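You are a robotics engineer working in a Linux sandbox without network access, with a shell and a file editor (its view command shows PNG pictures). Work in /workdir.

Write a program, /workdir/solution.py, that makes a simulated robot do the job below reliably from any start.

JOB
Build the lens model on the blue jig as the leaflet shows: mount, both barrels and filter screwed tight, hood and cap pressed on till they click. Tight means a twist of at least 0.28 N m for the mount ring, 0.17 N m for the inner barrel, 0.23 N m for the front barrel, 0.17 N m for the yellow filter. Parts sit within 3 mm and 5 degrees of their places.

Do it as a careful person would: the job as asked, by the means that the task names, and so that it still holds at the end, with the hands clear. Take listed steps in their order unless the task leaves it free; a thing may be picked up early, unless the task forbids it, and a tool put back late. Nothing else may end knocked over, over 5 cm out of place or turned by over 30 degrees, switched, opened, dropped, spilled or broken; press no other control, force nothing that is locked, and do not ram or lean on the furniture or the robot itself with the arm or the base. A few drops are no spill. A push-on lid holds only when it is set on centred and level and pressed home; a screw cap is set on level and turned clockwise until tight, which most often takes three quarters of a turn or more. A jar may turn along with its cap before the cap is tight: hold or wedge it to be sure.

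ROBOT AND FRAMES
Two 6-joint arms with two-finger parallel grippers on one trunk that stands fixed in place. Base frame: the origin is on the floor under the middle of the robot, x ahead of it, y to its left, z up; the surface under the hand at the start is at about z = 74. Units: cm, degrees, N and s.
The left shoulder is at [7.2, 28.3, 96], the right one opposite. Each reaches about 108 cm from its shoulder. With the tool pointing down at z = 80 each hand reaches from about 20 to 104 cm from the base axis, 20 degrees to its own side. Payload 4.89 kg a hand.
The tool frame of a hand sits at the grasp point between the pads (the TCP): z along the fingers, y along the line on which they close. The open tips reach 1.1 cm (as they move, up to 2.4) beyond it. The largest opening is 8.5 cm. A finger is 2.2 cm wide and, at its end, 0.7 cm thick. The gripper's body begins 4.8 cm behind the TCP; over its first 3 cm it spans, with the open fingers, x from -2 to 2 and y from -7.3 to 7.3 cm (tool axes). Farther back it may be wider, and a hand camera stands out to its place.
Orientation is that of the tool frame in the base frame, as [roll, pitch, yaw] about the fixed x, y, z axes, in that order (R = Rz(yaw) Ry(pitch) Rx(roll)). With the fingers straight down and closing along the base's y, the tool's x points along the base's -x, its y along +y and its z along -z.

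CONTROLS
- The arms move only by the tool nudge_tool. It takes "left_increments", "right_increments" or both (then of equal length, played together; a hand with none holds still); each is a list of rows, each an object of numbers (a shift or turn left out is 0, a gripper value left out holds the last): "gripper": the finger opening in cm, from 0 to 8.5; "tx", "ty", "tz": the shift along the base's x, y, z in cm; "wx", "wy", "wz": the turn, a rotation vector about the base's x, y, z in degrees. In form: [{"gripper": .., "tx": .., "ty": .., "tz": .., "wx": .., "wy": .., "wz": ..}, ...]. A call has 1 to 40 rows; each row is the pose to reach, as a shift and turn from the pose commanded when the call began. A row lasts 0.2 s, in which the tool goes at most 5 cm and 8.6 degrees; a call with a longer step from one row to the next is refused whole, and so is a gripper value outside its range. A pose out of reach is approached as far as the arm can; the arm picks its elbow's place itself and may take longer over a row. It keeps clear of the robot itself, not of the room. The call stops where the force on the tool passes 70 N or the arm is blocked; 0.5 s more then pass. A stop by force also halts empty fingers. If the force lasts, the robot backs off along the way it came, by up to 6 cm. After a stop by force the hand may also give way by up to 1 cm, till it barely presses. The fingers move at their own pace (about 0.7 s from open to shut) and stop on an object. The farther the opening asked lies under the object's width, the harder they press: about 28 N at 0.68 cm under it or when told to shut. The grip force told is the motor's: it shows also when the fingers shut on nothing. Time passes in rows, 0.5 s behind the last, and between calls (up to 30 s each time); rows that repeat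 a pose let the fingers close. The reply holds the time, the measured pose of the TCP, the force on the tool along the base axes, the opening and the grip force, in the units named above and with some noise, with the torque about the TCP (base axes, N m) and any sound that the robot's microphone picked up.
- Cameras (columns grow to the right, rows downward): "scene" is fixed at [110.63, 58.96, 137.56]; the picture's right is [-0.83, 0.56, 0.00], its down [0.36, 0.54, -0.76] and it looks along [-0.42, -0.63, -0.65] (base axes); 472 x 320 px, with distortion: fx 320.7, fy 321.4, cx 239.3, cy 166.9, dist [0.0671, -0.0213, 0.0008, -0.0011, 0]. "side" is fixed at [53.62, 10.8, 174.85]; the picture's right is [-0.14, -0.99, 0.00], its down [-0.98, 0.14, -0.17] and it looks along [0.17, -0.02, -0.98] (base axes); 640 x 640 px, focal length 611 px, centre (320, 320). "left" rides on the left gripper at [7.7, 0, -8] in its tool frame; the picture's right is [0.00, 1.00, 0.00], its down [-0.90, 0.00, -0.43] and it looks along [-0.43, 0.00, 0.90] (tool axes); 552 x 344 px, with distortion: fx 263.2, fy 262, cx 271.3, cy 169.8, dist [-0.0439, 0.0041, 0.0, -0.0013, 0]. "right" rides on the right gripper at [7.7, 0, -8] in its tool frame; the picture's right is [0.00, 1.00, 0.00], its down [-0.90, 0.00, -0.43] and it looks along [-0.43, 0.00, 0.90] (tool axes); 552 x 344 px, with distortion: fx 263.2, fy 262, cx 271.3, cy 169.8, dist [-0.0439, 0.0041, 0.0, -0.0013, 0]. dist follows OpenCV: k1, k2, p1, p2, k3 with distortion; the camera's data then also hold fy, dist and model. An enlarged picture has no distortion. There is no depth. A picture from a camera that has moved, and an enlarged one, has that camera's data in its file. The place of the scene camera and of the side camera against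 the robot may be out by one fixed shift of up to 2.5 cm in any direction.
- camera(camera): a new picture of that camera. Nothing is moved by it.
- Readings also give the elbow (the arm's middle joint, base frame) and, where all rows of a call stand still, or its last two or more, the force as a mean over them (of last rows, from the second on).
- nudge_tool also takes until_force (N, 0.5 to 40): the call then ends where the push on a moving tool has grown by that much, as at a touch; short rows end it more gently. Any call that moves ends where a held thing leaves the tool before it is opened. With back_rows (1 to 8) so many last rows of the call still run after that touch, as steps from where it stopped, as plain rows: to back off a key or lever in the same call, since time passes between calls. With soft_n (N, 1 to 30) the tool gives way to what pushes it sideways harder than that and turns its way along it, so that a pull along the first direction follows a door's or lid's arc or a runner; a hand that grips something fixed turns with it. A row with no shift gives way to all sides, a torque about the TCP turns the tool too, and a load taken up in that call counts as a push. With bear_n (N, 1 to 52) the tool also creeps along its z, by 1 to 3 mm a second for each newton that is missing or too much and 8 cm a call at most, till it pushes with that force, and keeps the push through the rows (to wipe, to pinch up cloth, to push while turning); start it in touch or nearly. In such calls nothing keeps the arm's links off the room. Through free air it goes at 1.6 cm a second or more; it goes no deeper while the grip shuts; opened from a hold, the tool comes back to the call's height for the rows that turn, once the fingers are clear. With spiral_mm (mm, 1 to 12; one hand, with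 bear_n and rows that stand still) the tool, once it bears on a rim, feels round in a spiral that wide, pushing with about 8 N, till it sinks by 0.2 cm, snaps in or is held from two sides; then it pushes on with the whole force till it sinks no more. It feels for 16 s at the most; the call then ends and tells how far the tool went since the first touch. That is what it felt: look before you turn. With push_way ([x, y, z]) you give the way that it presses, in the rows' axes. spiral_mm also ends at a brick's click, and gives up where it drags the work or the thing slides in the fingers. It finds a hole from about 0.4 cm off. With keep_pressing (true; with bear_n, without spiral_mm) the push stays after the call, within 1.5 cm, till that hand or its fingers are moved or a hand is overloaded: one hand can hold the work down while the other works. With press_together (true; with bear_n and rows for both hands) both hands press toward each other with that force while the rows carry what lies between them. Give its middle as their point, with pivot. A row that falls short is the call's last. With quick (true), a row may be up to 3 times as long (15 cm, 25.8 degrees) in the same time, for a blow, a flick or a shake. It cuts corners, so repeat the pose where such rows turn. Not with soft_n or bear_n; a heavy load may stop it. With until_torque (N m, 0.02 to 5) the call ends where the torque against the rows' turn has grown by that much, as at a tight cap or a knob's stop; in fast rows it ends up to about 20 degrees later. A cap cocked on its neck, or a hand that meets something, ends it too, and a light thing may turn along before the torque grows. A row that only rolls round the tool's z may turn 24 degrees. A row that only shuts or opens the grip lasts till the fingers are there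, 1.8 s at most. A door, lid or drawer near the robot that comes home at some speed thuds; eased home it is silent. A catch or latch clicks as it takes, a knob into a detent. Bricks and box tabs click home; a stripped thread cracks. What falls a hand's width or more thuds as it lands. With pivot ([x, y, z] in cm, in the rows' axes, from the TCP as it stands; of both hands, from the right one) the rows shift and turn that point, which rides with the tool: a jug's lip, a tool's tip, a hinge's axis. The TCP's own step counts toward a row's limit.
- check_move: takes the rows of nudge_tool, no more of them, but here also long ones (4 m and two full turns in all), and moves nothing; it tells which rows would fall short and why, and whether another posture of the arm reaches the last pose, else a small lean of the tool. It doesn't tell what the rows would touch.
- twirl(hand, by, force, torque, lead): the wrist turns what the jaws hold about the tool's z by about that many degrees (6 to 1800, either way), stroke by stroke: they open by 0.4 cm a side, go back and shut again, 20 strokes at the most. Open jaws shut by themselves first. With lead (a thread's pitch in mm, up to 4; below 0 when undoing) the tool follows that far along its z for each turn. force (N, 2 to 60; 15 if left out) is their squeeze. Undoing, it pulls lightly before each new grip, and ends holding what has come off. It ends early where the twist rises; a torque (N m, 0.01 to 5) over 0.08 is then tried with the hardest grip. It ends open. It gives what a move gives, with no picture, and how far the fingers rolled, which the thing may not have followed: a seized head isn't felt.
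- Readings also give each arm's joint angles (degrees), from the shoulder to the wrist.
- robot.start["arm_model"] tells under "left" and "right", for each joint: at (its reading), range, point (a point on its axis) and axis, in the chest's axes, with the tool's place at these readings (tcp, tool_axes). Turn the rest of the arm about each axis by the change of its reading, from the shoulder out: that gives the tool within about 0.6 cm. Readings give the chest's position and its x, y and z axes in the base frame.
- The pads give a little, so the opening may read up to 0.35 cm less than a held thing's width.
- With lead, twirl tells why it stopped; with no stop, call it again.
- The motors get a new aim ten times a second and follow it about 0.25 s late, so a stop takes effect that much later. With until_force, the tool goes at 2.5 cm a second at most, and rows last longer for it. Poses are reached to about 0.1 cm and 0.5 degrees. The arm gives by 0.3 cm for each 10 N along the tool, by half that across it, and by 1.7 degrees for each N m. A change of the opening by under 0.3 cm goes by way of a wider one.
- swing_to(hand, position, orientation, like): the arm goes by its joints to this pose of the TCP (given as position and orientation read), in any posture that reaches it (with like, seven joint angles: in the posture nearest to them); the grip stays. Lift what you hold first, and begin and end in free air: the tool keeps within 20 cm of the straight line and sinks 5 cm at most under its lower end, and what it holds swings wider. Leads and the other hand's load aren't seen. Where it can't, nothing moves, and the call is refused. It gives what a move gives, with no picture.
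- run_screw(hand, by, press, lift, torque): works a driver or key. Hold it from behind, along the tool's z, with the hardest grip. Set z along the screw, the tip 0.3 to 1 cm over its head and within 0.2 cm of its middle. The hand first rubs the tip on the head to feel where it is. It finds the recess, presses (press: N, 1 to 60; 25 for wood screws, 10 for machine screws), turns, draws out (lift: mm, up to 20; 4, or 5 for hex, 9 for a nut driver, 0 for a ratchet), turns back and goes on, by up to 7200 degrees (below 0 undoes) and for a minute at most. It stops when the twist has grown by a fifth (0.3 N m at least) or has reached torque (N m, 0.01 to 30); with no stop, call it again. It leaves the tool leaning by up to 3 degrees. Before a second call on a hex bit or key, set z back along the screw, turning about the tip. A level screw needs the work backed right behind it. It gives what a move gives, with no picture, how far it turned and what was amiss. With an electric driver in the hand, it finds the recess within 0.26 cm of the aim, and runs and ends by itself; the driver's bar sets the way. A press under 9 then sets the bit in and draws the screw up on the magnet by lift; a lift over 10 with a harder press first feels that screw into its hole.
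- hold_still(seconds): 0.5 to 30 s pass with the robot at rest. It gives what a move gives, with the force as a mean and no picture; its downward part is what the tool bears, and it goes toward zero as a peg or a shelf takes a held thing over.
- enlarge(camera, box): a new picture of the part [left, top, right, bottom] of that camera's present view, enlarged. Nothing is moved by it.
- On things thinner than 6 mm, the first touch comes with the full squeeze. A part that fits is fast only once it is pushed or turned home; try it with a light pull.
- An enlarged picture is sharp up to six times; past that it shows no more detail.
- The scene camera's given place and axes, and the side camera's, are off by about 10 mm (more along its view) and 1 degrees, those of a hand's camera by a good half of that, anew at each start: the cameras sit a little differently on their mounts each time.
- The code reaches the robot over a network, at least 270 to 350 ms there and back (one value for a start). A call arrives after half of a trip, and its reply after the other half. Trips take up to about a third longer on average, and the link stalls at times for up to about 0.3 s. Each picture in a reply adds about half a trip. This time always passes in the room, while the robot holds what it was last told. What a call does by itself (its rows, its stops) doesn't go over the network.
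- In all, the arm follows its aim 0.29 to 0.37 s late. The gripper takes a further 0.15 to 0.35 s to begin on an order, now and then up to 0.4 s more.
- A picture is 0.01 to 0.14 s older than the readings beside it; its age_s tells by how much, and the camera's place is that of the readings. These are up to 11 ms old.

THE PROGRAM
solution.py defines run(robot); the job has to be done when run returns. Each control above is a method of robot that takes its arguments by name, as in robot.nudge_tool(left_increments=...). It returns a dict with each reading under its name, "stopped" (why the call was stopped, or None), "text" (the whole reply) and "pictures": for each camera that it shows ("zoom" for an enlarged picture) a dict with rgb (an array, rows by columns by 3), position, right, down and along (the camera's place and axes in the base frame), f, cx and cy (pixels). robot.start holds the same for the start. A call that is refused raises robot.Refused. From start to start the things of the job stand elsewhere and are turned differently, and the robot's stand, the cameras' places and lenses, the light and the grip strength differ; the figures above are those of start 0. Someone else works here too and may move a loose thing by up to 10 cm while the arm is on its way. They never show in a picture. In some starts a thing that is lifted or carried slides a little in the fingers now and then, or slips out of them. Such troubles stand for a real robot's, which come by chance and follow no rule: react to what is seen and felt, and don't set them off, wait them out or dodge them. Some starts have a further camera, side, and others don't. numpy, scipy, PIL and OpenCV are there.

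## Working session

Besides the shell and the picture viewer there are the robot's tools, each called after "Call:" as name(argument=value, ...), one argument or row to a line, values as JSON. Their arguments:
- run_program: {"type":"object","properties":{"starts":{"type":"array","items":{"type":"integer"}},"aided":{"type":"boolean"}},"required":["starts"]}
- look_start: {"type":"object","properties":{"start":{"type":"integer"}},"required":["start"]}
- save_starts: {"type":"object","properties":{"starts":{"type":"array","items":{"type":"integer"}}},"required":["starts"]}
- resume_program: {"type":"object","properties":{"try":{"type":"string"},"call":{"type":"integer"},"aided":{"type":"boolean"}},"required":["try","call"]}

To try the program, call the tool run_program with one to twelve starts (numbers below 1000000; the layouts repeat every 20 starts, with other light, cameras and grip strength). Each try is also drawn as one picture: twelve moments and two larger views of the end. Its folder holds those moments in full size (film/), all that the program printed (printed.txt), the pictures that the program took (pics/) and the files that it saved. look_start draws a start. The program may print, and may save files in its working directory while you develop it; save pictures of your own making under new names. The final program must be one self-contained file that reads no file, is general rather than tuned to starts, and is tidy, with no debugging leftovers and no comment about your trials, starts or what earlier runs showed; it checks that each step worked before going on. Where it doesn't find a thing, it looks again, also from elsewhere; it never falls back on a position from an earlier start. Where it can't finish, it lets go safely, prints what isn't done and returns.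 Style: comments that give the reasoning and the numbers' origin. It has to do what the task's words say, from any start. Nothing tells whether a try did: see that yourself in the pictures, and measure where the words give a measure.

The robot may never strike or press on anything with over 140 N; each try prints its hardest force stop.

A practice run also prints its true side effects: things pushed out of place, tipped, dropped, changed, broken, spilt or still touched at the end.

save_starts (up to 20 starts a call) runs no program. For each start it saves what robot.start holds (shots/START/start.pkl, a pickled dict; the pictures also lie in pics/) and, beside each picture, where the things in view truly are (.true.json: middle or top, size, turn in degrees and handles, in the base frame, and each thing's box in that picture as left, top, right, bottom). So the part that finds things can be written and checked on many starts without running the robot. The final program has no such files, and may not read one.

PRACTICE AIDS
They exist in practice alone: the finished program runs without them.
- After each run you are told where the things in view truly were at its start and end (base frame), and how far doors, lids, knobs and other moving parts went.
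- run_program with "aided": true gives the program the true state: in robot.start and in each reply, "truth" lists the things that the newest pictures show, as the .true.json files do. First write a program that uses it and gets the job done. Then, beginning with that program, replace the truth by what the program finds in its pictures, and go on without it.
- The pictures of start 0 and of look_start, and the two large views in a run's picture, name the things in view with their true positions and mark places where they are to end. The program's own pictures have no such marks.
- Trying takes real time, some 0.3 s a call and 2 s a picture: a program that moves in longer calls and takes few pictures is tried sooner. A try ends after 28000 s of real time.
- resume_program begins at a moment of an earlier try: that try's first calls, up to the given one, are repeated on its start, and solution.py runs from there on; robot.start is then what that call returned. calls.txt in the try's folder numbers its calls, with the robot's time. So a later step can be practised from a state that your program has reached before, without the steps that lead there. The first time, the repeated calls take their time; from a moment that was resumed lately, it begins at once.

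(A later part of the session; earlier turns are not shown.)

```bash
cd /workdir && cat src/b_vision.py
```

```text
class View:
    """A picture of a hand camera, with the pose that the hand's calibration gives it."""

    def __init__(self, picture, hand):
        self.picture, self.hand = picture, hand
        self.size = np.array(picture['rgb'].shape[1::-1])
        self.focal = np.array([picture['f'], picture.get('fy', picture['f'])])
        self.centre = np.array([picture['cx'], picture['cy']])
        self.told_axes = Rotation.from_matrix(np.transpose([picture[k] for k in ('right', 'down', 'along')])).as_matrix()
        self.clear = np.ones(self.size[::-1], np.float32)

    @property
    def origin(self):
        return self.picture['position'] + self.told_axes @ self.hand.mount_error[:3]

    @property
    def axes(self):
        return self.told_axes @ turn(self.hand.mount_error[3:])

    def project(self, points):
        local = (points - self.origin) @ self.axes
        flat = local[..., :2] / np.maximum(local[..., 2:], 0.01)
        if 'dist' in self.picture:
            # The radial terms only: the tangential ones stay under half a pixel.
            k1, k2 = self.picture['dist'][:2]
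            square = np.minimum((flat ** 2).sum(-1, keepdims=True), 3.0)
            flat = flat * (1 + k1 * square + k2 * square ** 2)
        return flat * self.focal + self.centre

    def sample(self, points):
        """The colours (log, against the table's) at a grid of points, and where the view on them is clear."""
        pixels = self.project(points).astype(np.float32)
        rgb = cv2.remap(self.picture['rgb'].astype(np.float32), pixels, None, cv2.INTER_LINEAR, borderMode=cv2.BORDER_REPLICATE)
        return np.log((rgb + 8) / (self.hand.table_colour + 8)), cv2.remap(self.clear, pixels, None, cv2.INTER_NEAREST)

    def hide(self, corners):
        """Sets aside the part of the picture that a convex thing with these corners covers."""
        corners = corners[(corners - self.origin) @ self.axes[:, 2] > 1]
        if len(corners) > 2:
            cv2.fillConvexPoly(self.clear, cv2.convexHull(self.project(corners).astype(np.int32)), 0)

    def hide_ball(self, centre, radius):
        sight = (centre - self.origin) / np.linalg.norm(centre - self.origin)
        across = np.linalg.svd(sight[None])[2][1:]
        self.hide(centre + radius * heading(np.arange(0, 360, 30))[:, :2] @ across)


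def likeness(colours, name):
    """0 to 1. Shading changes brightness much and hue little; glare and blur wash out strong hues the most."""
    light, red, blue = COLOURS[name]
    spread = 0.06 + 0.3 * np.hypot(red, blue)
    green = colours[..., 1]
    return np.exp(-0.5 * (((green - light) / 0.5) ** 2 + ((colours[..., 0] - green - red) / spread) ** 2
                          + ((colours[..., 2] - green - blue) / spread) ** 2))


def grid_over(low, high, z, step):
    xs, ys = np.arange(low[0], high[0], step), np.arange(low[1], high[1], step)
    return np.stack(np.meshgrid(xs, ys, [z], indexing='ij'), -1)[:, :, 0]


def mean_over(image, weights):
    return cv2.filter2D(image.astype(np.float32), -1, (weights / weights.sum()).astype(np.float32))


def match(views, part, grid):
    """For each point of the grid, how well (0 to 1) the pictures show the part standing on it.

    Each picture is rectified onto the level of each rim. There the rim is a circle of known radius,
    and the score joins how much of that circle has edges along it with how well the top's colours agree.
    """
    step = grid[1, 0, 0] - grid[0, 0, 0]
    offsets = step * np.arange(-int(part.radius / step) - 2, int(part.radius / step) + 3)
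    x, y = np.meshgrid(offsets, offsets, indexing='ij')
    distance, angle = np.hypot(x, y), np.arctan2(y, x)
    total, weights = 0.0, 0.02
    for view in views:
        edges = colour = 0.0
        for radius, height in part.rims[::-1]:
            colours, clear = view.sample(grid + height * UP)
            along_x, along_y = (cv2.Sobel(colours, -1, *order, scale=1 / 8) for order in ((0, 1), (1, 0)))
            # Edge directions with doubled angles, so that light-to-dark and dark-to-light count alike.
            # A slope of 0.06 a step is well above the wood's grain and counts half.
            scale = clear / ((along_x ** 2 + along_y ** 2).sum(-1) + 0.06 ** 2)
            ring = np.exp(-0.5 * ((distance - radius) / (0.6 * step)) ** 2)
            for field, phase in (((along_x ** 2 - along_y ** 2), np.cos(2 * angle)), (2 * along_x * along_y, np.sin(2 * angle))):
                edges += cv2.filter2D(scale * field.sum(-1), -1, (ring * phase / ring.sum()).astype(np.float32))
        for name, inner, outer in part.faces:
            colour += mean_over(likeness(colours, name) * clear, (distance >= inner) & (distance <= outer))
        # Steep, unobstructed views count the most.
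        steep = (view.origin[2] - grid[..., 2]) / np.linalg.norm(view.origin - grid, axis=-1)
        weight = mean_over(clear, distance <= part.radius) ** 4 * steep ** 4
        total += weight * np.sqrt(np.maximum(edges / len(part.rims), 0) * (0.1 + 0.9 * colour / len(part.faces)))
        weights += weight
    return total / weights


def best_match(view, part, near, span):
    """The score and the foot of the best match within span of a point."""
    reach = span + part.radius
    grid = grid_over(near - reach, near + reach, near[2], 0.08)
    score = np.where(apart(grid, near) <= span, match([view], part, grid), 0)
    best = np.unravel_index(score.argmax(), score.shape)
    return score[best], grid[best]


def rim_edges(view, part, foot, axes, band):
    """The sharpest edge within band of each rim, spoke by spoke: rays in the camera's axes, and the rims they belong to."""
    spokes = heading(np.arange(0, 360, 4)) @ axes.T
    offsets = np.arange(-band, band, 0.01)
    rays, rims = [], []
    for radius, height in part.rims:
        points = foot + height * axes[:, 2] + (radius + offsets)[:, None] * spokes[:, None]
        colours, clear = view.sample(points)
        slope = np.linalg.norm(gaussian_filter1d(np.exp(colours / 2), 2.5, axis=1, order=1), axis=2)
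        best = slope.argmax(1)
        sharp = clear.all(1) & (slope.max(1) > 0.006) & (best > 3) & (best < len(offsets) - 4)
        rays.append((points[sharp, best[sharp]] - view.origin) @ view.axes)
        rims.append(np.tile([radius, height], (sharp.sum(), 1)))
    return np.concatenate(rays), np.concatenate(rims)


def rim_misfit(view, edges, foot, axes):
    """By how many cm each edge lies outside its rim, if the part stands thus."""
    rays, rims = edges
    rays, origin = rays @ view.axes.T @ axes, (view.origin - foot) @ axes
    points = origin + rays * ((rims[:, 1] - origin[2]) / rays[:, 2])[:, None]
    return np.hypot(points[:, 0], points[:, 1]) - rims[:, 0]


def fit_rims(view, part, foot, axes=np.eye(3), free=(0, 1)):
    """Refines a part's pose in those of its own x, y, z and tilts about x and y that are free.

    Gives the foot, the axes and the share of the rims' length that has an edge within 0.4 mm.
    """
    def pose(numbers):
        change = np.zeros(6)
        change[list(free)] = numbers
        return foot + axes @ change[:3], axes @ turn(10 * change[3:])

    numbers = np.zeros(len(free))
    for band in (0.2, 0.14, 0.12):
        edges = rim_edges(view, part, *pose(numbers), band)
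        numbers = least_squares(lambda n: np.r_[rim_misfit(view, edges, *pose(n)), 0.02 * n], numbers,
                                loss='cauchy', f_scale=0.025).x
    support = (abs(rim_misfit(view, edges, *pose(numbers))) < 0.04).sum() / (90 * len(part.rims))
    return *pose(numbers), support


def edge_field(view, blur):
    """The picture's thin edges as vectors of doubled angle, spread over blur pixels so that an edge reads 1, and its mask."""
    image = cv2.GaussianBlur(np.log(view.picture['rgb'].astype(np.float32) + 8), (0, 0), 1.2)
    across, down = (cv2.Sobel(image, -1, *order, scale=1 / 8) for order in ((1, 0), (0, 1)))
    thin = cv2.Canny(np.int16(1000 * across), np.int16(1000 * down), 12, 25, L2gradient=True) > 0
    field = unit(np.dstack([(across ** 2 - down ** 2).sum(-1), (2 * across * down).sum(-1)]) + 1e-9)
    return np.dstack([cv2.GaussianBlur(field * thin[..., None], (0, 0), blur) * blur * np.sqrt(2 * np.pi), view.clear])


def outline_score(views, fields, part, middles, axes):
    """For many poses at once, the share of the part's visible rims and flanks that has edges along it."""
    middles, axes = middles[:, None], axes[:, None]
    cos, sin = heading(np.arange(9, 360, 18)).T[:2, :, None]
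    found = count = 0.0
    for view, field in zip(views, fields):
        across = unit(np.cross(axes, view.origin - middles))
        near = np.cross(across, axes)
        lines = []
        for side, rims in ((1, part.rims), (-1, part.under)):
            for radius, height in rims:
                centres = middles + (height - part.height / 2) * axes
                facing = side * ((view.origin - centres) * axes).sum(-1) > 0
                shows = facing | ((radius == rims[0][0]) & (cos[:, 0] > 0))
                lines.append((centres + radius * (cos * near + sin * across), cos * across - sin * near, shows))
        flank = np.linspace(part.under[0][1], part.rims[0][1], 5)[1:-1, None] - part.height / 2
        lines += [(middles + flank * axes + side * part.radius * across, axes, True) for side in (-1, 1)]
        for points, directions, shows in lines:
            pixels = view.project(points)
            x, y = np.moveaxis(unit(view.project(points + 0.02 * directions) - pixels), -1, 0)
            edges = cv2.remap(field, pixels.astype(np.float32), None, cv2.INTER_LINEAR)
            shows = shows * edges[..., 2]
            found += (shows * np.clip(edges[..., 0] * (y * y - x * x) - edges[..., 1] * 2 * x * y, 0, 1)).sum(1)
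            count += shows.sum(1)
    # Two rims' worth of missing points a view are counted in, so that of two fitting poses the one that explains more wins.
    return found / (count + 2 * len(cos) * len(views))


def find_pose(views, part, spot, rise, hollow):
    """The score, middle and axis of a part that lies in any way within 1.5 cm of a spot and up to rise above it.

    Random poses are thinned out and scattered afresh ever more finely, while the edges are blurred ever less.
    """
    def lowest(axes):
        """The middle's least height: on a slant, a part can dip into a hollow support, but not into a flat one."""
        return spot[2] + np.minimum(part.rest_height(axes), part.height / 2 if hollow else np.inf)

    rng = np.random.default_rng(0)
    count = 24000
    tilts = np.radians(rng.choice([0, 90, 90, 180], count) + rng.choice([0, 30, 30], count) * rng.normal(size=count))
    axes = np.sin(tilts)[:, None] * heading(rng.uniform(0, 360, count)) + np.cos(tilts)[:, None] * UP
    middles = spot + rng.uniform(-1.5, 1.5, (count, 3))
    middles[:, 2] = lowest(axes) + np.maximum(rng.uniform(-rise, rise, count), 0)
    scale = views[0].focal[0] / np.linalg.norm(views[0].origin - spot)
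    for blur, keep in ((0.25, 120), (0.18, 80), (0.13, 50), (0.1, 30), (0.07, 15), (0.05, 8), (0.04, 3), (0.04, 1), (0.04, 1)):
        # A plain ring has the same outline either way up; the 0.01 takes it for upright then.
        scores = outline_score(views, [edge_field(view, blur * scale) for view in views], part, middles, axes) + 0.01 * axes[:, 2]
        # A stepped part lies up to 0.5 cm lower on a slant than a cylinder does.
        scores *= middles[:, 2] > lowest(axes) - 0.25 - abs(axes[:, 2]) * np.hypot(*axes.T[:2])
        # Of poses that point the same way to within 15 degrees only the best is kept, so that rival guesses survive.
        order = np.argsort(-scores)
        best = order[np.sort(np.unique(np.round(4 * axes[order]), axis=0, return_index=True)[1])[:keep]]
        result = scores[best[0]], middles[best[0]], axes[best[0]]
        parents = rng.choice(best, 5000)
        spread = blur * rng.uniform(0, 1, (5000, 1))
        # One in three is tried end for end, with the widest section kept in place.
        flips = rng.choice([1, 1, -1], (5000, 1))
        body = part.rims[0][1] + part.under[0][1] - part.height
        middles = middles[parents] + (flips < 0) * body * axes[parents] + spread * rng.normal(size=(5000, 3))
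        axes = flips * unit(axes[parents] + spread / part.radius * rng.normal(size=(5000, 3)))
    return result


def lettering(text, size):
    """The text as a picture of mean 0, at size pixels to the em, with the letter widths and heights of a bold sans type."""
    em = 4 * size
    widths = em * np.array([0.278 if letter in ' .|' else 0.889 if letter == 'm' else 0.556 for letter in text])
    image = np.zeros((int(1.2 * em), int(widths.sum() + em)), np.uint8)
    font = cv2.FONT_HERSHEY_SIMPLEX, 0.62 * em / 21
    for letter, x in zip(text, em / 2 + widths.cumsum() - widths / 2):
        cv2.putText(image, letter, (int(x - cv2.getTextSize(letter, *font, 0)[0][0] / 2), int(0.91 * em)), *font, 255, int(0.12 * em))
    image = cv2.GaussianBlur(cv2.resize(np.float32(image), None, fx=0.25, fy=0.25, interpolation=cv2.INTER_AREA), (0, 0), 1)
    return image - image.mean(1, keepdims=True)


def label_score(views, part, middle, axis):
    """How well (0 to 1) the ring's side shows its print, if its top is toward the axis."""
    text, size, height, sign = part.label
    step, radius = 0.02, part.rims[0][0]
    letters = sign * lettering(text, size / step)
    spokes = heading(np.degrees(np.arange(0, 2 * np.pi, step / radius))) @ axes_along(axis).T
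    heights = height - part.height / 2 + step * ((len(letters) + 9) / 2 - np.arange(len(letters) + 10))
    total, energy = 0.0, 1e-9
    for view in views:
        colours, clear = view.sample(middle + radius * spokes + heights[:, None, None] * axis)
        facing = np.maximum((spokes * unit(view.origin - middle - radius * spokes)).sum(-1) - 0.25, 0)
        ink = np.float32((colours[..., 1] - gaussian_filter1d(colours[..., 1], 10, mode='wrap')) * clear * facing)
        # The views may disagree by two steps on where the print is.
        total += maximum_filter(cv2.matchTemplate(np.c_[ink, ink[:, :letters.shape[1] - 1]], letters, cv2.TM_CCORR), 5, mode='wrap')
        energy += (ink ** 2).sum()
    return total.max() / np.sqrt(energy * (letters ** 2).sum())


def fit_camera(hand, views, foot):
    """Solves for the error of the camera's mounting and for the jig's axis from several views of the jig's ring."""
    hand.mount_error = np.zeros(6)
    edges = []
    for view in views:
        # The camera may be out by 2 cm along its view, which changes the ring's size by more than its width.
        seen = best_match(view, JIG, foot, 3.5)[1]
        ray = (view.origin - seen - JIG.height * UP) / (view.origin - seen - JIG.height * UP)[2]
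        guesses = [best_match(view, JIG, seen + rise * ray, 0.7) for rise in np.arange(-2.0, 2.1, 0.4)]
        seen = max(guesses, key=lambda guess: guess[0])[1]
        edges.append(rim_edges(view, JIG, fit_rims(view, JIG, seen, free=(0, 1, 2))[0], np.eye(3), 0.14))

    def misfit(numbers):
        hand.mount_error = numbers[:6]
        # The last term is a faint pull toward no error, for what the views leave open.
        return np.concatenate([rim_misfit(view, found, at(numbers[6:], foot[2]), np.eye(3))
                               for view, found in zip(views, edges)] + [0.01 * numbers[:6]])

    numbers = np.r_[np.zeros(6), foot[:2]]
    for scale in (0.2, 0.025, 0.025):
        numbers = least_squares(misfit, numbers, loss='cauchy', f_scale=scale).x
        support = (abs(misfit(numbers)[:-6]) < 0.04).sum() / (90 * len(JIG.rims) * len(views))
        edges = [rim_edges(view, JIG, at(numbers[6:], foot[2]), np.eye(3), 0.14) for view in views]
    return at(numbers[6:], foot[2]), support


def find_jig(views, grid):
    """The middle of the largest patch of the jig's blue, and the share of a plate that it fills."""
    blue = weights = 0.01
    for view in views:
        colours, clear = view.sample(grid + UP)
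        blue += clear * likeness(colours, 'blue')
        weights += clear
    offsets = (grid[1, 0, 0] - grid[0, 0, 0]) * np.arange(-20, 21)
    score = mean_over((blue - 0.01) / weights, np.hypot(*np.meshgrid(offsets, offsets)) < JIG.radius + 0.6)
    best = np.unravel_index(score.argmax(), score.shape)
    return grid[best], score[best]


def find_strays(views, part, grid):
    """Up to three spots where something of the part's size, whatever its shape, lies on the bare table or the jig's plate."""
    odd, weights = 0.0, 0.3
    for view in views:
        colours, clear = view.sample(grid + 1.5 * UP)
        odd += clear * (1 - np.maximum(likeness(colours, 'table'), likeness(colours, 'blue')))
        weights += clear
    offsets = (grid[1, 0, 0] - grid[0, 0, 0]) * np.arange(-20, 21)
    x, y = np.meshgrid(offsets, offsets)
    beyond = np.hypot(x, y) - part.radius
    # Wood has to lie on all four sides, or the floor past the table's edge would count.
    sides = [mean_over(odd / weights, (abs(beyond - 2.5) < 0.8) & side) for side in (x > abs(y), x < -abs(y), y > abs(x), y < -abs(x))]
    score = mean_over(odd / weights, beyond < 0) - np.max(sides, axis=0)
    peaks = (score == maximum_filter(score, 21)) & (score > 0.15)
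    return list(grid[peaks][np.argsort(-score[peaks])[:3]])


def find_leaflet(views, grid):
    """The middle of the leaflet's foot edge, the heading in which it leans back, and the score.

    Seen on the table's level, it is a straight strip of grey paper with wood before it and at both ends.
    """
    paper = weights = 0.0
    for view in views:
        colours, clear = view.sample(grid)
        paper += clear * np.clip((colours[..., 2] - colours[..., 0]) / 0.25, 0, 1) * (colours[..., 1] > -0.9)
        weights += clear
    paper = (paper + 0.01 * 0.5) / (weights + 0.01)
    offsets = (grid[1, 0, 0] - grid[0, 0, 0]) * np.arange(-85, 86)
    points = np.stack(np.meshgrid(offsets, offsets, indexing='ij'), -1)
    found = []
    for back in np.arange(-40, 41, 1.5):
        depth, side = points @ heading(back)[:2], abs(points @ heading(back + 90)[:2]) - LEAFLET_WIDTH / 2
        score = (mean_over(paper, (abs(depth - 0.75) < 0.75) & (side < 0))
                 - mean_over(paper, (abs(depth + 0.75) < 0.75) & (side < 0)) / 2
                 - mean_over(paper, (abs(depth - 0.5) < 1) & (abs(side - 1.5) < 1.5)) / 2)
        best = np.unravel_index(score.argmax(), score.shape)
        found.append((grid[best], back, score[best]))
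    return max(found, key=lambda candidate: candidate[2])
```

```bash
cd /workdir && cat src/c_hand.py
```

```text
class Hand:
    """One arm with its gripper and camera."""

    def __init__(self, robot, name):
        self.robot, self.name = robot, name
        self.mount_error = np.zeros(6)  # shift (cm) and turn (degrees) of the camera, in its own axes
        self.doubt = 0.9                # how far off the camera may be, till it is calibrated
        self.table_colour = None
        self.heard = ''
        model = robot.start['arm_model'][name]
        joints, axes = np.array(model['point']), np.array(model['axis'])
        self.base = joints[0] + robot.start['chest position']
        self.side = (joints[6] - joints[0]) @ axes[1]
        self.arm_length = sum(np.linalg.norm(np.cross(joints[b] - joints[a], axes[1])) for a, b in ((1, 3), (3, 4)))
        self.wrist_link = abs((joints[6] - joints[5]) @ axes[5])
        self.tool_length = abs((model['tcp'] - joints[5]) @ axes[6])
        self.read(robot.start)
        self.aim = self.pose
        self.first_view = View(robot.start['pictures'][name], self)
        self.first_position, self.first_axes = self.position, self.axes

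    def read(self, reply):
        self.reply = reply
        self.heard += str(reply.get('heard', ''))
        self.opening = reply[self.name + '_grip_width']
        self.position = np.array(reply[self.name + '_position'])
        self.axes = Rotation.from_euler('xyz', reply[self.name + '_orientation'], degrees=True).as_matrix()
        self.pose = self.wind(pose_of(self.position, self.axes))

    def wind(self, pose):
        """Of the poses whose yaws are whole turns apart, the one that the wrist can really be wound to."""
        yaw = self.bearing(pose) + self.posture(pose)[1]
        return np.r_[pose[:5], yaw + wrap(pose[5] - yaw)]

    def bearing(self, point):
        """The heading of the arm's plane when the wrist stands over a point."""
        offset = point[..., :2] - self.base[:2]
        aside = np.arcsin(np.clip(self.side / np.linalg.norm(offset, axis=-1), -1, 1))
        return np.degrees(np.arctan2(offset[..., 1], offset[..., 0]) - aside)

    def posture(self, pose):
        """By how many cm the arm could stretch farther in this pose, the roll of its last joint, and the forearm's end."""
        axes = axes_of(pose)
        wrist = pose[..., :3] - self.tool_length * axes[..., 2]
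        link = np.cross(axes[..., 2], heading(self.bearing(wrist) + 90))
        link /= np.linalg.norm(link, axis=-1, keepdims=True)
        span = wrist - self.wrist_link * link - self.base
        roll = np.arctan2(-(axes[..., 1] * link).sum(-1), -(axes[..., 0] * link).sum(-1))
        return self.arm_length - np.sqrt((span ** 2).sum(-1) - self.side ** 2), np.degrees(roll), span + self.base

    def reaches(self, pose):
        """With the elbow still bent by 15 degrees, the roll 5 degrees inside its stops at 175, and the forearm over the parts."""
        spare, roll, forearm = self.posture(pose)
        return ((spare > 0.7) & (abs(roll) < 170) & (abs(pose[..., 5] - self.bearing(pose) - roll) < 90)
                & (forearm[..., 2] > TABLE + 12))

    def play(self, poses, grip=None, **options):
        """Runs through the poses, one a row. Tells whether something stopped the hand."""
        while len(poses):
            # A call holds 40 rows, and its turns have to stay under half a turn to be unambiguous.
            steps = np.c_[poses[:, :3] - self.aim[:3], turn_of(axes_of(poses) @ axes_of(self.aim).T)]
            count = min(40, (np.maximum.accumulate(np.linalg.norm(steps[:, 3:], axis=1)) < 160).sum())
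            rows = [dict(zip(('tx', 'ty', 'tz', 'wx', 'wy', 'wz'), step)) for step in steps[:count].tolist()]
            if grip is not None:
                rows = [dict(row, gripper=float(grip)) for row in rows]
            self.read(self.robot.nudge_tool(**{self.name + '_increments': rows}, **options))
            # Rows count from the last commanded pose, which isn't told. After a plain move it lies between
            # the pose asked for and the one read (which scatters by 0.6 mm); otherwise it is where the hand is.
            goal, poses = poses[count - 1], poses[count:]
            plain = not self.reply['stopped'] and 'bear_n' not in options and np.linalg.norm((self.pose - goal)[:3]) < 0.6
            self.aim = (self.pose + goal) / 2 if plain else self.pose
            if self.reply['stopped']:
                return True
        return False

    def move(self, *goals, pace=4.5, grip=None):
        """Goes through free air, slowing into each goal so that no corner is cut."""
        poses = [self.aim]
        for goal in goals:
            start = poses[-1]
            poses += list(leg(start, goal, pace))[:-1]
            rest = goal - poses[-1]
            poses += [goal - share * rest for share in ((0.4, 0.12, 0.03, 0) if np.linalg.norm(rest[:3]) > 1 else (0,))]
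        if self.play(np.array(poses[1:]), grip) or np.linalg.norm((self.pose - goals[-1])[:3]) > 1.0:
            raise Setback(f'the {self.name} hand did not get through ({self.reply["stopped"] or "out of reach"})')

    def settle(self, goal, within):
        """Corrects the pose till the readings agree with it to within that many cm and 0.4 degrees of tilt."""
        for _ in range(5):
            if np.linalg.norm((self.pose - goal)[:3]) < within and np.linalg.norm((self.pose - goal)[3:5]) < 0.4:
                break
            self.move(goal, pace=0.8)

    def feel(self, goal, pace=0.2, force=4.0, **options):
        """Goes on till it touches. A stop acts 0.3 s late: at 0.2 cm a row that is 0.3 cm or 10 N more."""
        return self.play(leg(self.aim, goal, pace), until_force=force, **options)

    def bear(self, force, rows=5, **options):
        self.play(np.tile(self.aim, (rows, 1)), bear_n=force, **options)

    def grip(self, opening):
        self.play(np.tile(self.aim, (2, 1)), opening)

    def twirl(self, degrees, torque):
        """Turns what stands between the fingers, following its thread. Gives how far they rolled and whether it got tight."""
        self.read(self.robot.twirl(hand=self.name, by=degrees, force=25, torque=torque, lead=float(np.sign(degrees)) * LEAD))
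        self.aim = self.pose
        return abs(float(str(self.reply['fingers rolled']).split()[0])), 'rose to the torque' in self.reply['text']

    def overview(self):
        view = View(self.robot.camera(camera=self.name)['pictures'][self.name], self)
        for *centre, radius in hand_shape(self.opening)[:12]:
            view.hide_ball(self.position + self.axes @ centre, radius + self.doubt)
        return view

    def look(self, point, radius):
        """An enlarged picture of what lies within radius of a point."""
        # The camera rides on the hand, so the point shows where it would have in the first picture.
        view = self.first_view
        point = self.first_position + self.first_axes @ self.axes.T @ (point - self.position)
        half = view.focal[0] * radius / ((point - view.origin) @ view.axes[:, 2]) * view.size / view.size[1]
        half = np.minimum(half, view.size / 2)
        middle = np.clip(view.project(point), half, view.size - half)
        box = np.r_[middle - half, middle + half].round().astype(int).tolist()
        return View(self.robot.enlarge(camera=self.name, box=box)['pictures']['zoom'], self)
```

```bash
cd /workdir && cat src/d_bench.py && sed -n 1,270p src/e_job.py
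```

```text
class Bench:
    """What is known of the table: where things stand, and how much room they leave a hand."""

    def __init__(self):
        self.table = TABLE
        self.jig = None      # the point of the table under the jig's axis
        self.leaflet = None  # the middle of its foot edge, and the heading in which it leans back
        self.feet = {}       # where the loose parts stand
        self.built = []

    def area(self, step):
        """A grid over all of the table that an arm can reach."""
        return grid_over((30, -52), (118, 58), self.table, step)

    def seat(self, part):
        return self.jig + (JIG.height + part.seat) * UP

    def top(self, radius=0.0):
        """The level to which the model reaches so far, counting only parts of more than that radius."""
        return max([self.table + JIG.height] + [self.seat(part)[2] + part.height for part in self.built if part.radius > radius])

    def leaflet_corners(self):
        foot, back = self.leaflet
        profile = (-0.5 * heading(back), LEAFLET_DEPTH * heading(back), LEAFLET_HEIGHT * (UP + LEAFLET_SLOPE * heading(back)))
        return np.array([foot + side * LEAFLET_WIDTH / 2 * heading(back + 90) + corner for side in (-1, 1) for corner in profile])

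    def posts(self, parts):
        """The model built so far and these loose parts as upright cylinders: foot, radius and the level of the top."""
        return [(self.jig, 2.9, self.top())] + [(self.feet[part], part.radius, self.table + part.height) for part in parts]

    def mask(self, view, parts=()):
        """Sets aside the leaflet, whose drawings look like parts, the model and these loose parts."""
        view.hide(self.leaflet_corners())
        for foot, radius, top in self.posts(parts):
            circle = foot + (radius + 0.2) * heading(np.arange(0, 360, 30))
            view.hide(np.r_[circle, circle + (top - self.table) * UP])
        return view

    def room(self, centres, radii, skip=None):
        """The gap between each ball and the nearest thing on the table, the part skip excepted."""
        plate = (self.jig, JIG.radius * np.sqrt(2), self.table + 1.0)
        posts = [plate] + self.posts(part for part in self.feet if part is not skip)
        outside = [np.stack([apart(centres, foot) - radius, centres[..., 2] - top], -1) for foot, radius, top in posts]
        foot, back = self.leaflet
        depth, side, height = np.moveaxis((centres - foot) @ turn(back * UP), -1, 0)
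        face = (LEAFLET_SLOPE * height - depth) / np.hypot(1, LEAFLET_SLOPE)
        outside.append(np.stack([face, abs(side) - LEAFLET_WIDTH / 2, height - LEAFLET_HEIGHT], -1))
        gaps = [np.linalg.norm(np.maximum(out, 0), axis=-1) + np.minimum(out.max(-1), 0) for out in outside]
        return np.min(gaps, axis=0) - radii

    def hand_room(self, poses, opening, skip=None, load=None):
        """For each pose, the least gap left by the hand and by the part that it holds."""
        balls = hand_shape(opening)
        if load is not None:
            ring = (load.part.radius - 0.3) * heading(np.arange(0, 360, 45))
            rings = load.foot + np.r_[ring + 0.3 * UP, ring + (load.part.height - 0.3) * UP] @ load.axes.T
            balls = np.r_[balls, np.c_[rings, np.full(len(rings), 0.3)]]
        centres = poses[:, None, :3] + balls[:, :3] @ np.swapaxes(axes_of(poses), 1, 2)
        return self.room(centres, balls[:, 3], skip).min(1)

    def route(self, hand, goal, opening, load=None):
        """The shortest of a few ways to the goal that keeps 1.5 cm from everything, or comes nearest to that."""
        start, away = hand.aim, -heading(self.leaflet[1])
        high = max(start[2], goal[2])
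        ways = [[goal], [with_z(start, high), goal], [with_z(goal, high), goal]]
        for share in (0.4, 0.55, 0.7, 0.8):
            corner = with_z(start + share * (goal - start), start[2])
            ways.append([corner, with_z(corner, high), goal])
        for z in (high, max(high, self.top() + 5)):
            for first, last in ((0, 0), (0, 12), (12, 0), (12, 12), (22, 22)):
                ways.append([with_z(start, z), shifted(with_z(start, z), first * away), shifted(with_z(goal, z), last * away),
                             with_z(goal, z), goal])
        # An outstretched hand can't rise where it is; it has to come in first.
        for pull in (8, 16):
            inner_start, inner_goal = (shifted(pose, -pull * heading(hand.bearing(pose))) for pose in (start, goal))
            ways += [[inner_start, with_z(inner_start, high), goal], [with_z(inner_goal, high), inner_goal, goal]]

        def cost(way):
            poses = np.concatenate([leg(a, b, 1.0) for a, b in zip([start] + way, way) if abs(b - a).max() > 0.01] + [goal[None]])
            spare, roll, _ = hand.posture(poses)
            lack = np.r_[1.5 - self.hand_room(poses, opening, load=load), 3 * (0.6 - spare), abs(roll) - 171]
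            # A part is carried no higher than it has to be: 2 cm more height weigh as much as the way itself.
            height = (poses[:, 2] - min(start[2], goal[2])).sum() / 2 if load else 0
            return (np.maximum(lack, 0) ** 2).sum() + 0.01 * (len(poses) + height)

        way = min(ways, key=cost)
        return [b for a, b in zip([start] + way, way[:-1]) if abs(b - a).max() > 0.01 and abs(b - goal).max() > 0.01] + [goal]

    def place_parts(self, views, wanted):
        """Finds the wanted parts in the pictures.

        Look-alikes, such as the two lens cells, are told apart by giving each its own spot so that the scores' sum is greatest.
        """
        grid = self.area(0.18)
        scores = np.array([match(views, part, grid) for part in wanted])
        best = scores.max(0)
        # No two parts stand closer than 3 cm (17 steps), middle to middle.
        spots = np.argwhere((best == maximum_filter(best, 25)) & (best > 0.25))
        nearby = np.array([maximum_filter(score, 13)[tuple(spots.T)] for score in scores])
        for part in wanted:
            self.feet.pop(part, None)
        for row, column in zip(*linear_sum_assignment(nearby, maximize=True)):
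            if nearby[row, column] > 0.3:
                score = np.where(apart(grid, grid[tuple(spots[column])]) < 1.6, scores[row], 0)
                self.feet[wanted[row]] = grid[np.unravel_index(score.argmax(), score.shape)]


def pad_pose(pose, width, floor):
    """The pose that grips a width at the given pose's point, or as much higher as keeps the fingers over the level floor."""
    axes = axes_of(pose)
    # That point lies 0.8 cm up the pads, which are 2.2 cm wide and 0.7 cm thick.
    drop = abs(axes[2]) @ [1.1, (width + AIR) / 2 + 0.7, 0.8]
    return shifted(with_z(pose, max(pose[2], floor + drop)), (0.8 - tip_length(width)) * axes[:, 2])


def grasp_pose(part, foot, yaw, lean=0.0):
    """The pose that holds a part standing at foot."""
    return pad_pose(pose_at(foot, yaw, lean, yaw), 2 * part.radius, foot[2] + part.tips)


def opening_for(part):
    return 2 * part.radius + AIR


@dataclass
class Hold:
    """A part in a hand."""
    hand: Hand
    part: Part
    width: float
    foot: np.ndarray    # its foot and its axes in the tool's frame
    axes: np.ndarray
    source: np.ndarray  # where it stood
    first_seen: np.ndarray = None  # what a look at it gave before it was lifted
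    first_support: float = 0.0

    def place(self):
        return self.hand.position + self.hand.axes @ self.foot, self.hand.axes @ self.axes


class Job:
    def __init__(self, robot):
        self.robot = robot
        self.hands = [Hand(robot, 'left'), Hand(robot, 'right')]
        self.bench = Bench()
        self.hold = None
        self.rolled = 0.0  # how far the part in work has been screwed
        self.done = []

    # Moving about

    def travel(self, hand, goal, grip=None):
        """Takes a hand to a pose in free air, after the other has made way."""
        for other in self.hands:
            if other is not hand:
                self.park(other)
        self.go(hand, goal, grip)

    def go(self, hand, goal, grip=None):
        load = self.hold if self.hold and self.hold.hand is hand else None
        way = [goal] if self.bench.jig is None else self.bench.route(hand, goal, max(hand.opening, grip or 0), load)
        hand.move(*way, pace=3.0 if load else 4.5, grip=grip)

    def park(self, hand):
        """In front of its own shoulder, above the leaflet's top, the hand is out of everything's way."""
        home = pose_at([50, hand.base[1], self.bench.table + 30])
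        if apart(hand.pose, home) > 3:
            self.go(hand, home, 8.5)

    def nearest_hand(self, point):
        return min(self.hands, key=lambda hand: apart(hand.base, point))

    def hover_z(self):
        """At this height the fingertips pass 1.5 cm over the tallest loose part."""
        return self.bench.table + 8.0

    # Finding things

    def survey(self, round_number=0):
        """Pictures of the whole table from 30 cm up, which clears the leaflet. Each round looks from other places."""
        views = []
        spread = (0, 8, -8, 15)[round_number % 4]
        for hand, y in zip(self.hands, (24 + spread, -12 - spread)):
            for x, lean in ((46, 0), (64, 0), (82, 12)):
                self.travel(hand, pose_at([x - abs(spread) / 2, y, self.bench.table + 30], 0, lean), 8.5)
                views.append(hand.overview())
            # The fingers take up the lowest third of a picture. The rest is mostly table, or else floor in one of the three.
            colours = [np.median(view.picture['rgb'][:view.size[1] * 3 // 5], axis=(0, 1)) for view in views[-3:]]
            hand.table_colour = np.median(colours, axis=0).astype(np.float32)
        return views

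    def look_round(self, hand, point, radius, stations):
        """Enlarged pictures of a point. A station is the wrist's roll and the point's place in the tool's frame.

        The hand leans, or backs off along the camera's sight, as far as the arm's reach and the things about demand.
        """
        bearing, views = hand.bearing(point), []
        shifts = sorted(product(range(0, 50, 5), (0, 3, 6, 10)), key=lambda shift: shift[0] + 5 * shift[1])
        for roll, place in stations:
            for lean, back in shifts:
                pose = pose_at(point, bearing + roll, lean, bearing)
                pose[:3] -= axes_of(pose) @ (place + back * unit(place - CAMERA))
                if hand.reaches(pose) and self.bench.hand_room(pose[None], 8.5)[0] > 1.5:
                    with suppress(Setback):
                        self.travel(hand, pose, 8.5)
                        views.append(hand.look(point, radius))
                    break
        return views

    def calibrate(self, hand):
        """Views the jig's ring from all round and from several heights."""
        stations = ((0, (0, 0, 7)), (-65, (1, 4, 17)), (-130, (0, 0, 7)), (-20, (0, -5, 19)), (65, (0, -3, 11)), (130, (0, 2, 8)))
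        views = self.look_round(hand, self.bench.jig + JIG.height * UP, 5.0, stations)
        jig, support = fit_camera(hand, views, self.bench.jig) if len(views) > 3 else (None, 0)
        if support < 0.5:
            raise Setback(f'the {hand.name} camera does not make out the ring of the jig')
        hand.doubt = 0.15
        return jig, views

    def feel_height(self, hand):
        """Touches the jig's ring with both fingertips, which gives the table's height in the arm's own terms."""
        opening = 4.0
        pose = pose_at(self.bench.jig + (JIG.height + tip_length(opening)) * UP, hand.aim[5])
        self.travel(hand, shifted(pose, 3 * UP), opening)
        if not hand.feel(shifted(pose, -3 * UP), 0.15, 3.0):
            raise Setback('the jig is not felt where it was seen')
        hand.bear(4, 3)
        self.bench.table = self.bench.jig[2] = hand.position[2] - tip_length(hand.opening) - JIG.height
        hand.move(with_z(hand.aim, self.hover_z()))

    def prepare(self, round_number):
        bench = self.bench
        views = self.survey(round_number)
        jig, blue = find_jig(views, bench.area(0.3))
        *leaflet, paper = find_leaflet(views, bench.area(0.3))
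        if blue < 0.2 or paper < 0.25:
            raise Setback('the jig or the leaflet is not found')
        bench.jig, bench.leaflet = jig, leaflet
        near, far = sorted(self.hands, key=lambda hand: apart(hand.base, jig))
        bench.jig, near_views = self.calibrate(near)
        self.feel_height(near)
        bench.jig = fit_camera(near, near_views, bench.jig)[0]
        if apart(self.calibrate(far)[0], bench.jig) > 0.25:
            raise Setback('the two cameras disagree on the place of the jig')
        bench.leaflet = find_leaflet(views, bench.area(0.3))[:2]
        bench.place_parts([bench.mask(view) for view in views], PARTS)

    def examine(self, part, spot, on_model):
        """The score, middle and axis of the part if it lies at the spot, from slanting views all round that show both its ends."""
        bench, hand = self.bench, self.nearest_hand(spot)
        rise = bench.top() - spot[2] + part.radius / 2 if on_model else 2.0
        stations = [(roll, (-4, 0, 9)) for roll in (-135, -45, 45, 135)]
        views = self.look_round(hand, spot + (rise + part.height) / 2 * UP, part.radius + 3.5, stations)
        if len(views) < 3:
            return 0.0, None, None
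        return find_pose(views if on_model else [bench.mask(view, bench.feet) for view in views], part, spot, rise, on_model)

    def locate(self, part):
        """Looks over the table again for all that is loose, then closely at each place where this part may be."""
        bench = self.bench
        for round_number in range(4):
            views = [bench.mask(view) for view in self.survey(round_number)]
            bench.place_parts(views, [loose for loose in PARTS if loose not in bench.built])
            spots = [bench.feet.pop(part)] if part in bench.feet else []
            strays = find_strays([bench.mask(view, bench.feet) for view in views], part, bench.area(0.3))
            spots += [stray for stray in strays if all(apart(stray, spot) > 2 for spot in spots)]
            # A part scores 0.3 to 0.55 on its own outline, and up to 0.25 on other things.
            best = (0.27, None, None)
            for spot, on_model in [(spot, False) for spot in spots] + [(bench.seat(part), True)]:
                if best[0] < 0.3:
                    best = max(best, self.examine(part, spot, on_model), key=lambda found: found[0])
            if best[1] is not None:
                return best[1:]
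        raise GiveUp(f'the {part.name} is nowhere to be seen')

    def read_label(self, part, middle, axis):
        """A ring's axis, turned round if its print shows that it is the other way up. Only close, flat views can tell."""
        stations = [(roll, (-7, 0, 5)) for roll in range(-150, 151, 75)]
        views = self.look_round(self.nearest_hand(middle), middle, part.radius + 0.6, stations)
        upright, reverse = (label_score(views, part, middle, way) for way in (axis, -axis)) if views else (0, 0)
        # The print scores 0.4 to 0.75, a bare side under 0.2.
        return -axis if reverse > max(upright + 0.01, 0.3) else axis

    def search(self, part):
        """Finds a part that has fallen or gone, and sees to it that it stands upright, on the table or on its seat."""
        for _ in range(5):
            middle, axis = self.locate(part)
            if part.label:
                axis = self.read_label(part, middle, axis)
            foot = middle - part.height / 2 * axis
            if axis[2] > np.cos(np.radians(6)):
                if abs(foot[2] - self.bench.table) < 0.35:
                    self.bench.feet[part] = at(foot, self.bench.table)
                    return
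                if np.linalg.norm(foot - self.bench.seat(part) - part.travel / 2 * UP) < 0.2 + part.travel / 2:
                    self.bench.built.append(part)
                    return
            print(f'the {part.name} does not stand as it should; setting it upright')
            self.turn_up(part, middle, axis)
        raise Setback(f'the {part.name} does not stay upright')

    def sight(self, hand, part):
        """Measures a part from close above, and makes sure that it is that part and stands upright."""
        foot = self.bench.feet.pop(part)
        view = hand.look(foot + part.height * UP, part.radius + 2)
        score, foot = best_match(view, part, foot, 1.8)
        if score < 0.5:
            # It may have been moved; the whole picture takes in about 10 cm round the hand.
            score, foot = best_match(self.bench.mask(hand.overview()), part, foot, 11)
            if score < 0.5:
                raise Setback(f'the {part.name} is not where it was')
            self.bench.feet[part] = foot
            return False
        self.bench.feet[part] = fit_rims(view, part, foot)[0]
        return True

    # Picking up and putting down

    def reaches_model(self, hand, part):
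        pose = grasp_pose(part, at(self.bench.jig, self.bench.top() + 3), hand.bearing(self.bench.jig))
        return hand.reaches(pose)

    def grasps(self, hand, part, foot, lean):
        """The hand's grasps of a part at this lean that it reaches, from above as well, with the room that each leaves."""
        poses = np.array([grasp_pose(part, foot, hand.bearing(foot) + roll, sign * lean)
                          for sign in ((1, -1) if lean else (1,)) for roll in range(-165, 166, 11)])
        above = np.array([with_z(pose, max(pose[2] + 4.5, self.hover_z())) for pose in poses])
        poses = poses[hand.reaches(poses) & hand.reaches(above)]
        return poses, self.bench.hand_room(poses, opening_for(part), skip=part) if len(poses) else np.zeros(0)

    def detour(self, hand, pose):
        """A small cost for way and turn, and a large one for reaching over 15 cm into the other arm's half."""
        return apart(pose, hand.aim) / 100 + abs(pose[5] - hand.aim[5]) / 400 + max(0, -np.sign(hand.base[1]) * pose[1] - 15)

    def choose_grasp(self, part):
        """The hand and pose to take a part with, and whether it can go straight onto the model from there.

        For that the fingers must point straight down. A part that no hand can take so is first brought nearer.
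        """
        options = []
        for hand in self.hands:
            for lean in range(0, 41, 5):
                direct = lean == 0 and self.reaches_model(hand, part)
                for pose, room in zip(*self.grasps(hand, part, self.bench.feet[part], lean)):
                    # Room beyond 1.2 cm gains nothing. A leaning hand sees best with its camera on the upper side.
                    camera_low = axes_of(pose)[2, 0] < -0.05
                    cost = (6 * max(0, 1.2 - room) ** 2 + (0 if direct else 2) + lean / 10 + camera_low * lean / 20
                            + self.detour(hand, pose))
                    options.append((cost, hand, pose, direct))
        if not options:
            raise Setback(f'the {part.name} is out of reach')
        return min(options, key=lambda option: option[0])[1:]

    def pick(self, part):
        """Takes a part off the table. Tells whether the hand can set it on the model as it holds it."""
        for _ in range(4):
            hand, pose, direct = self.choose_grasp(part)
            before = self.bench.feet[part]
            self.travel(hand, with_z(pose, max(pose[2] + 3, self.hover_z())), opening_for(part))
            if self.sight(hand, part) and apart(self.bench.feet[part], before) < 0.8:
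                break
        else:
            del self.bench.feet[part]
            raise Setback(f'the {part.name} is not seen clearly')
        foot = self.bench.feet.pop(part)
        self.take(hand, shifted(pose, foot - before), 2 * part.radius, part, foot, np.eye(3))
        # The pads give unevenly, which leaves the part up to 1 mm off their middle.
        self.hold.first_seen, self.hold.first_support = self.look_at_hold()
        self.hold.foot[1] = np.clip(self.hold.first_seen[1], -0.12, 0.12)
        hand.move(with_z(hand.aim, max(hand.aim[2] + 5.5, self.hover_z())), pace=1.5)
        return direct

    def take(self, hand, pose, width, part, foot, axes):
        """From above the pose, feels down round the part and shuts the fingers on it."""
        above = with_z(pose, hand.aim[2])
```

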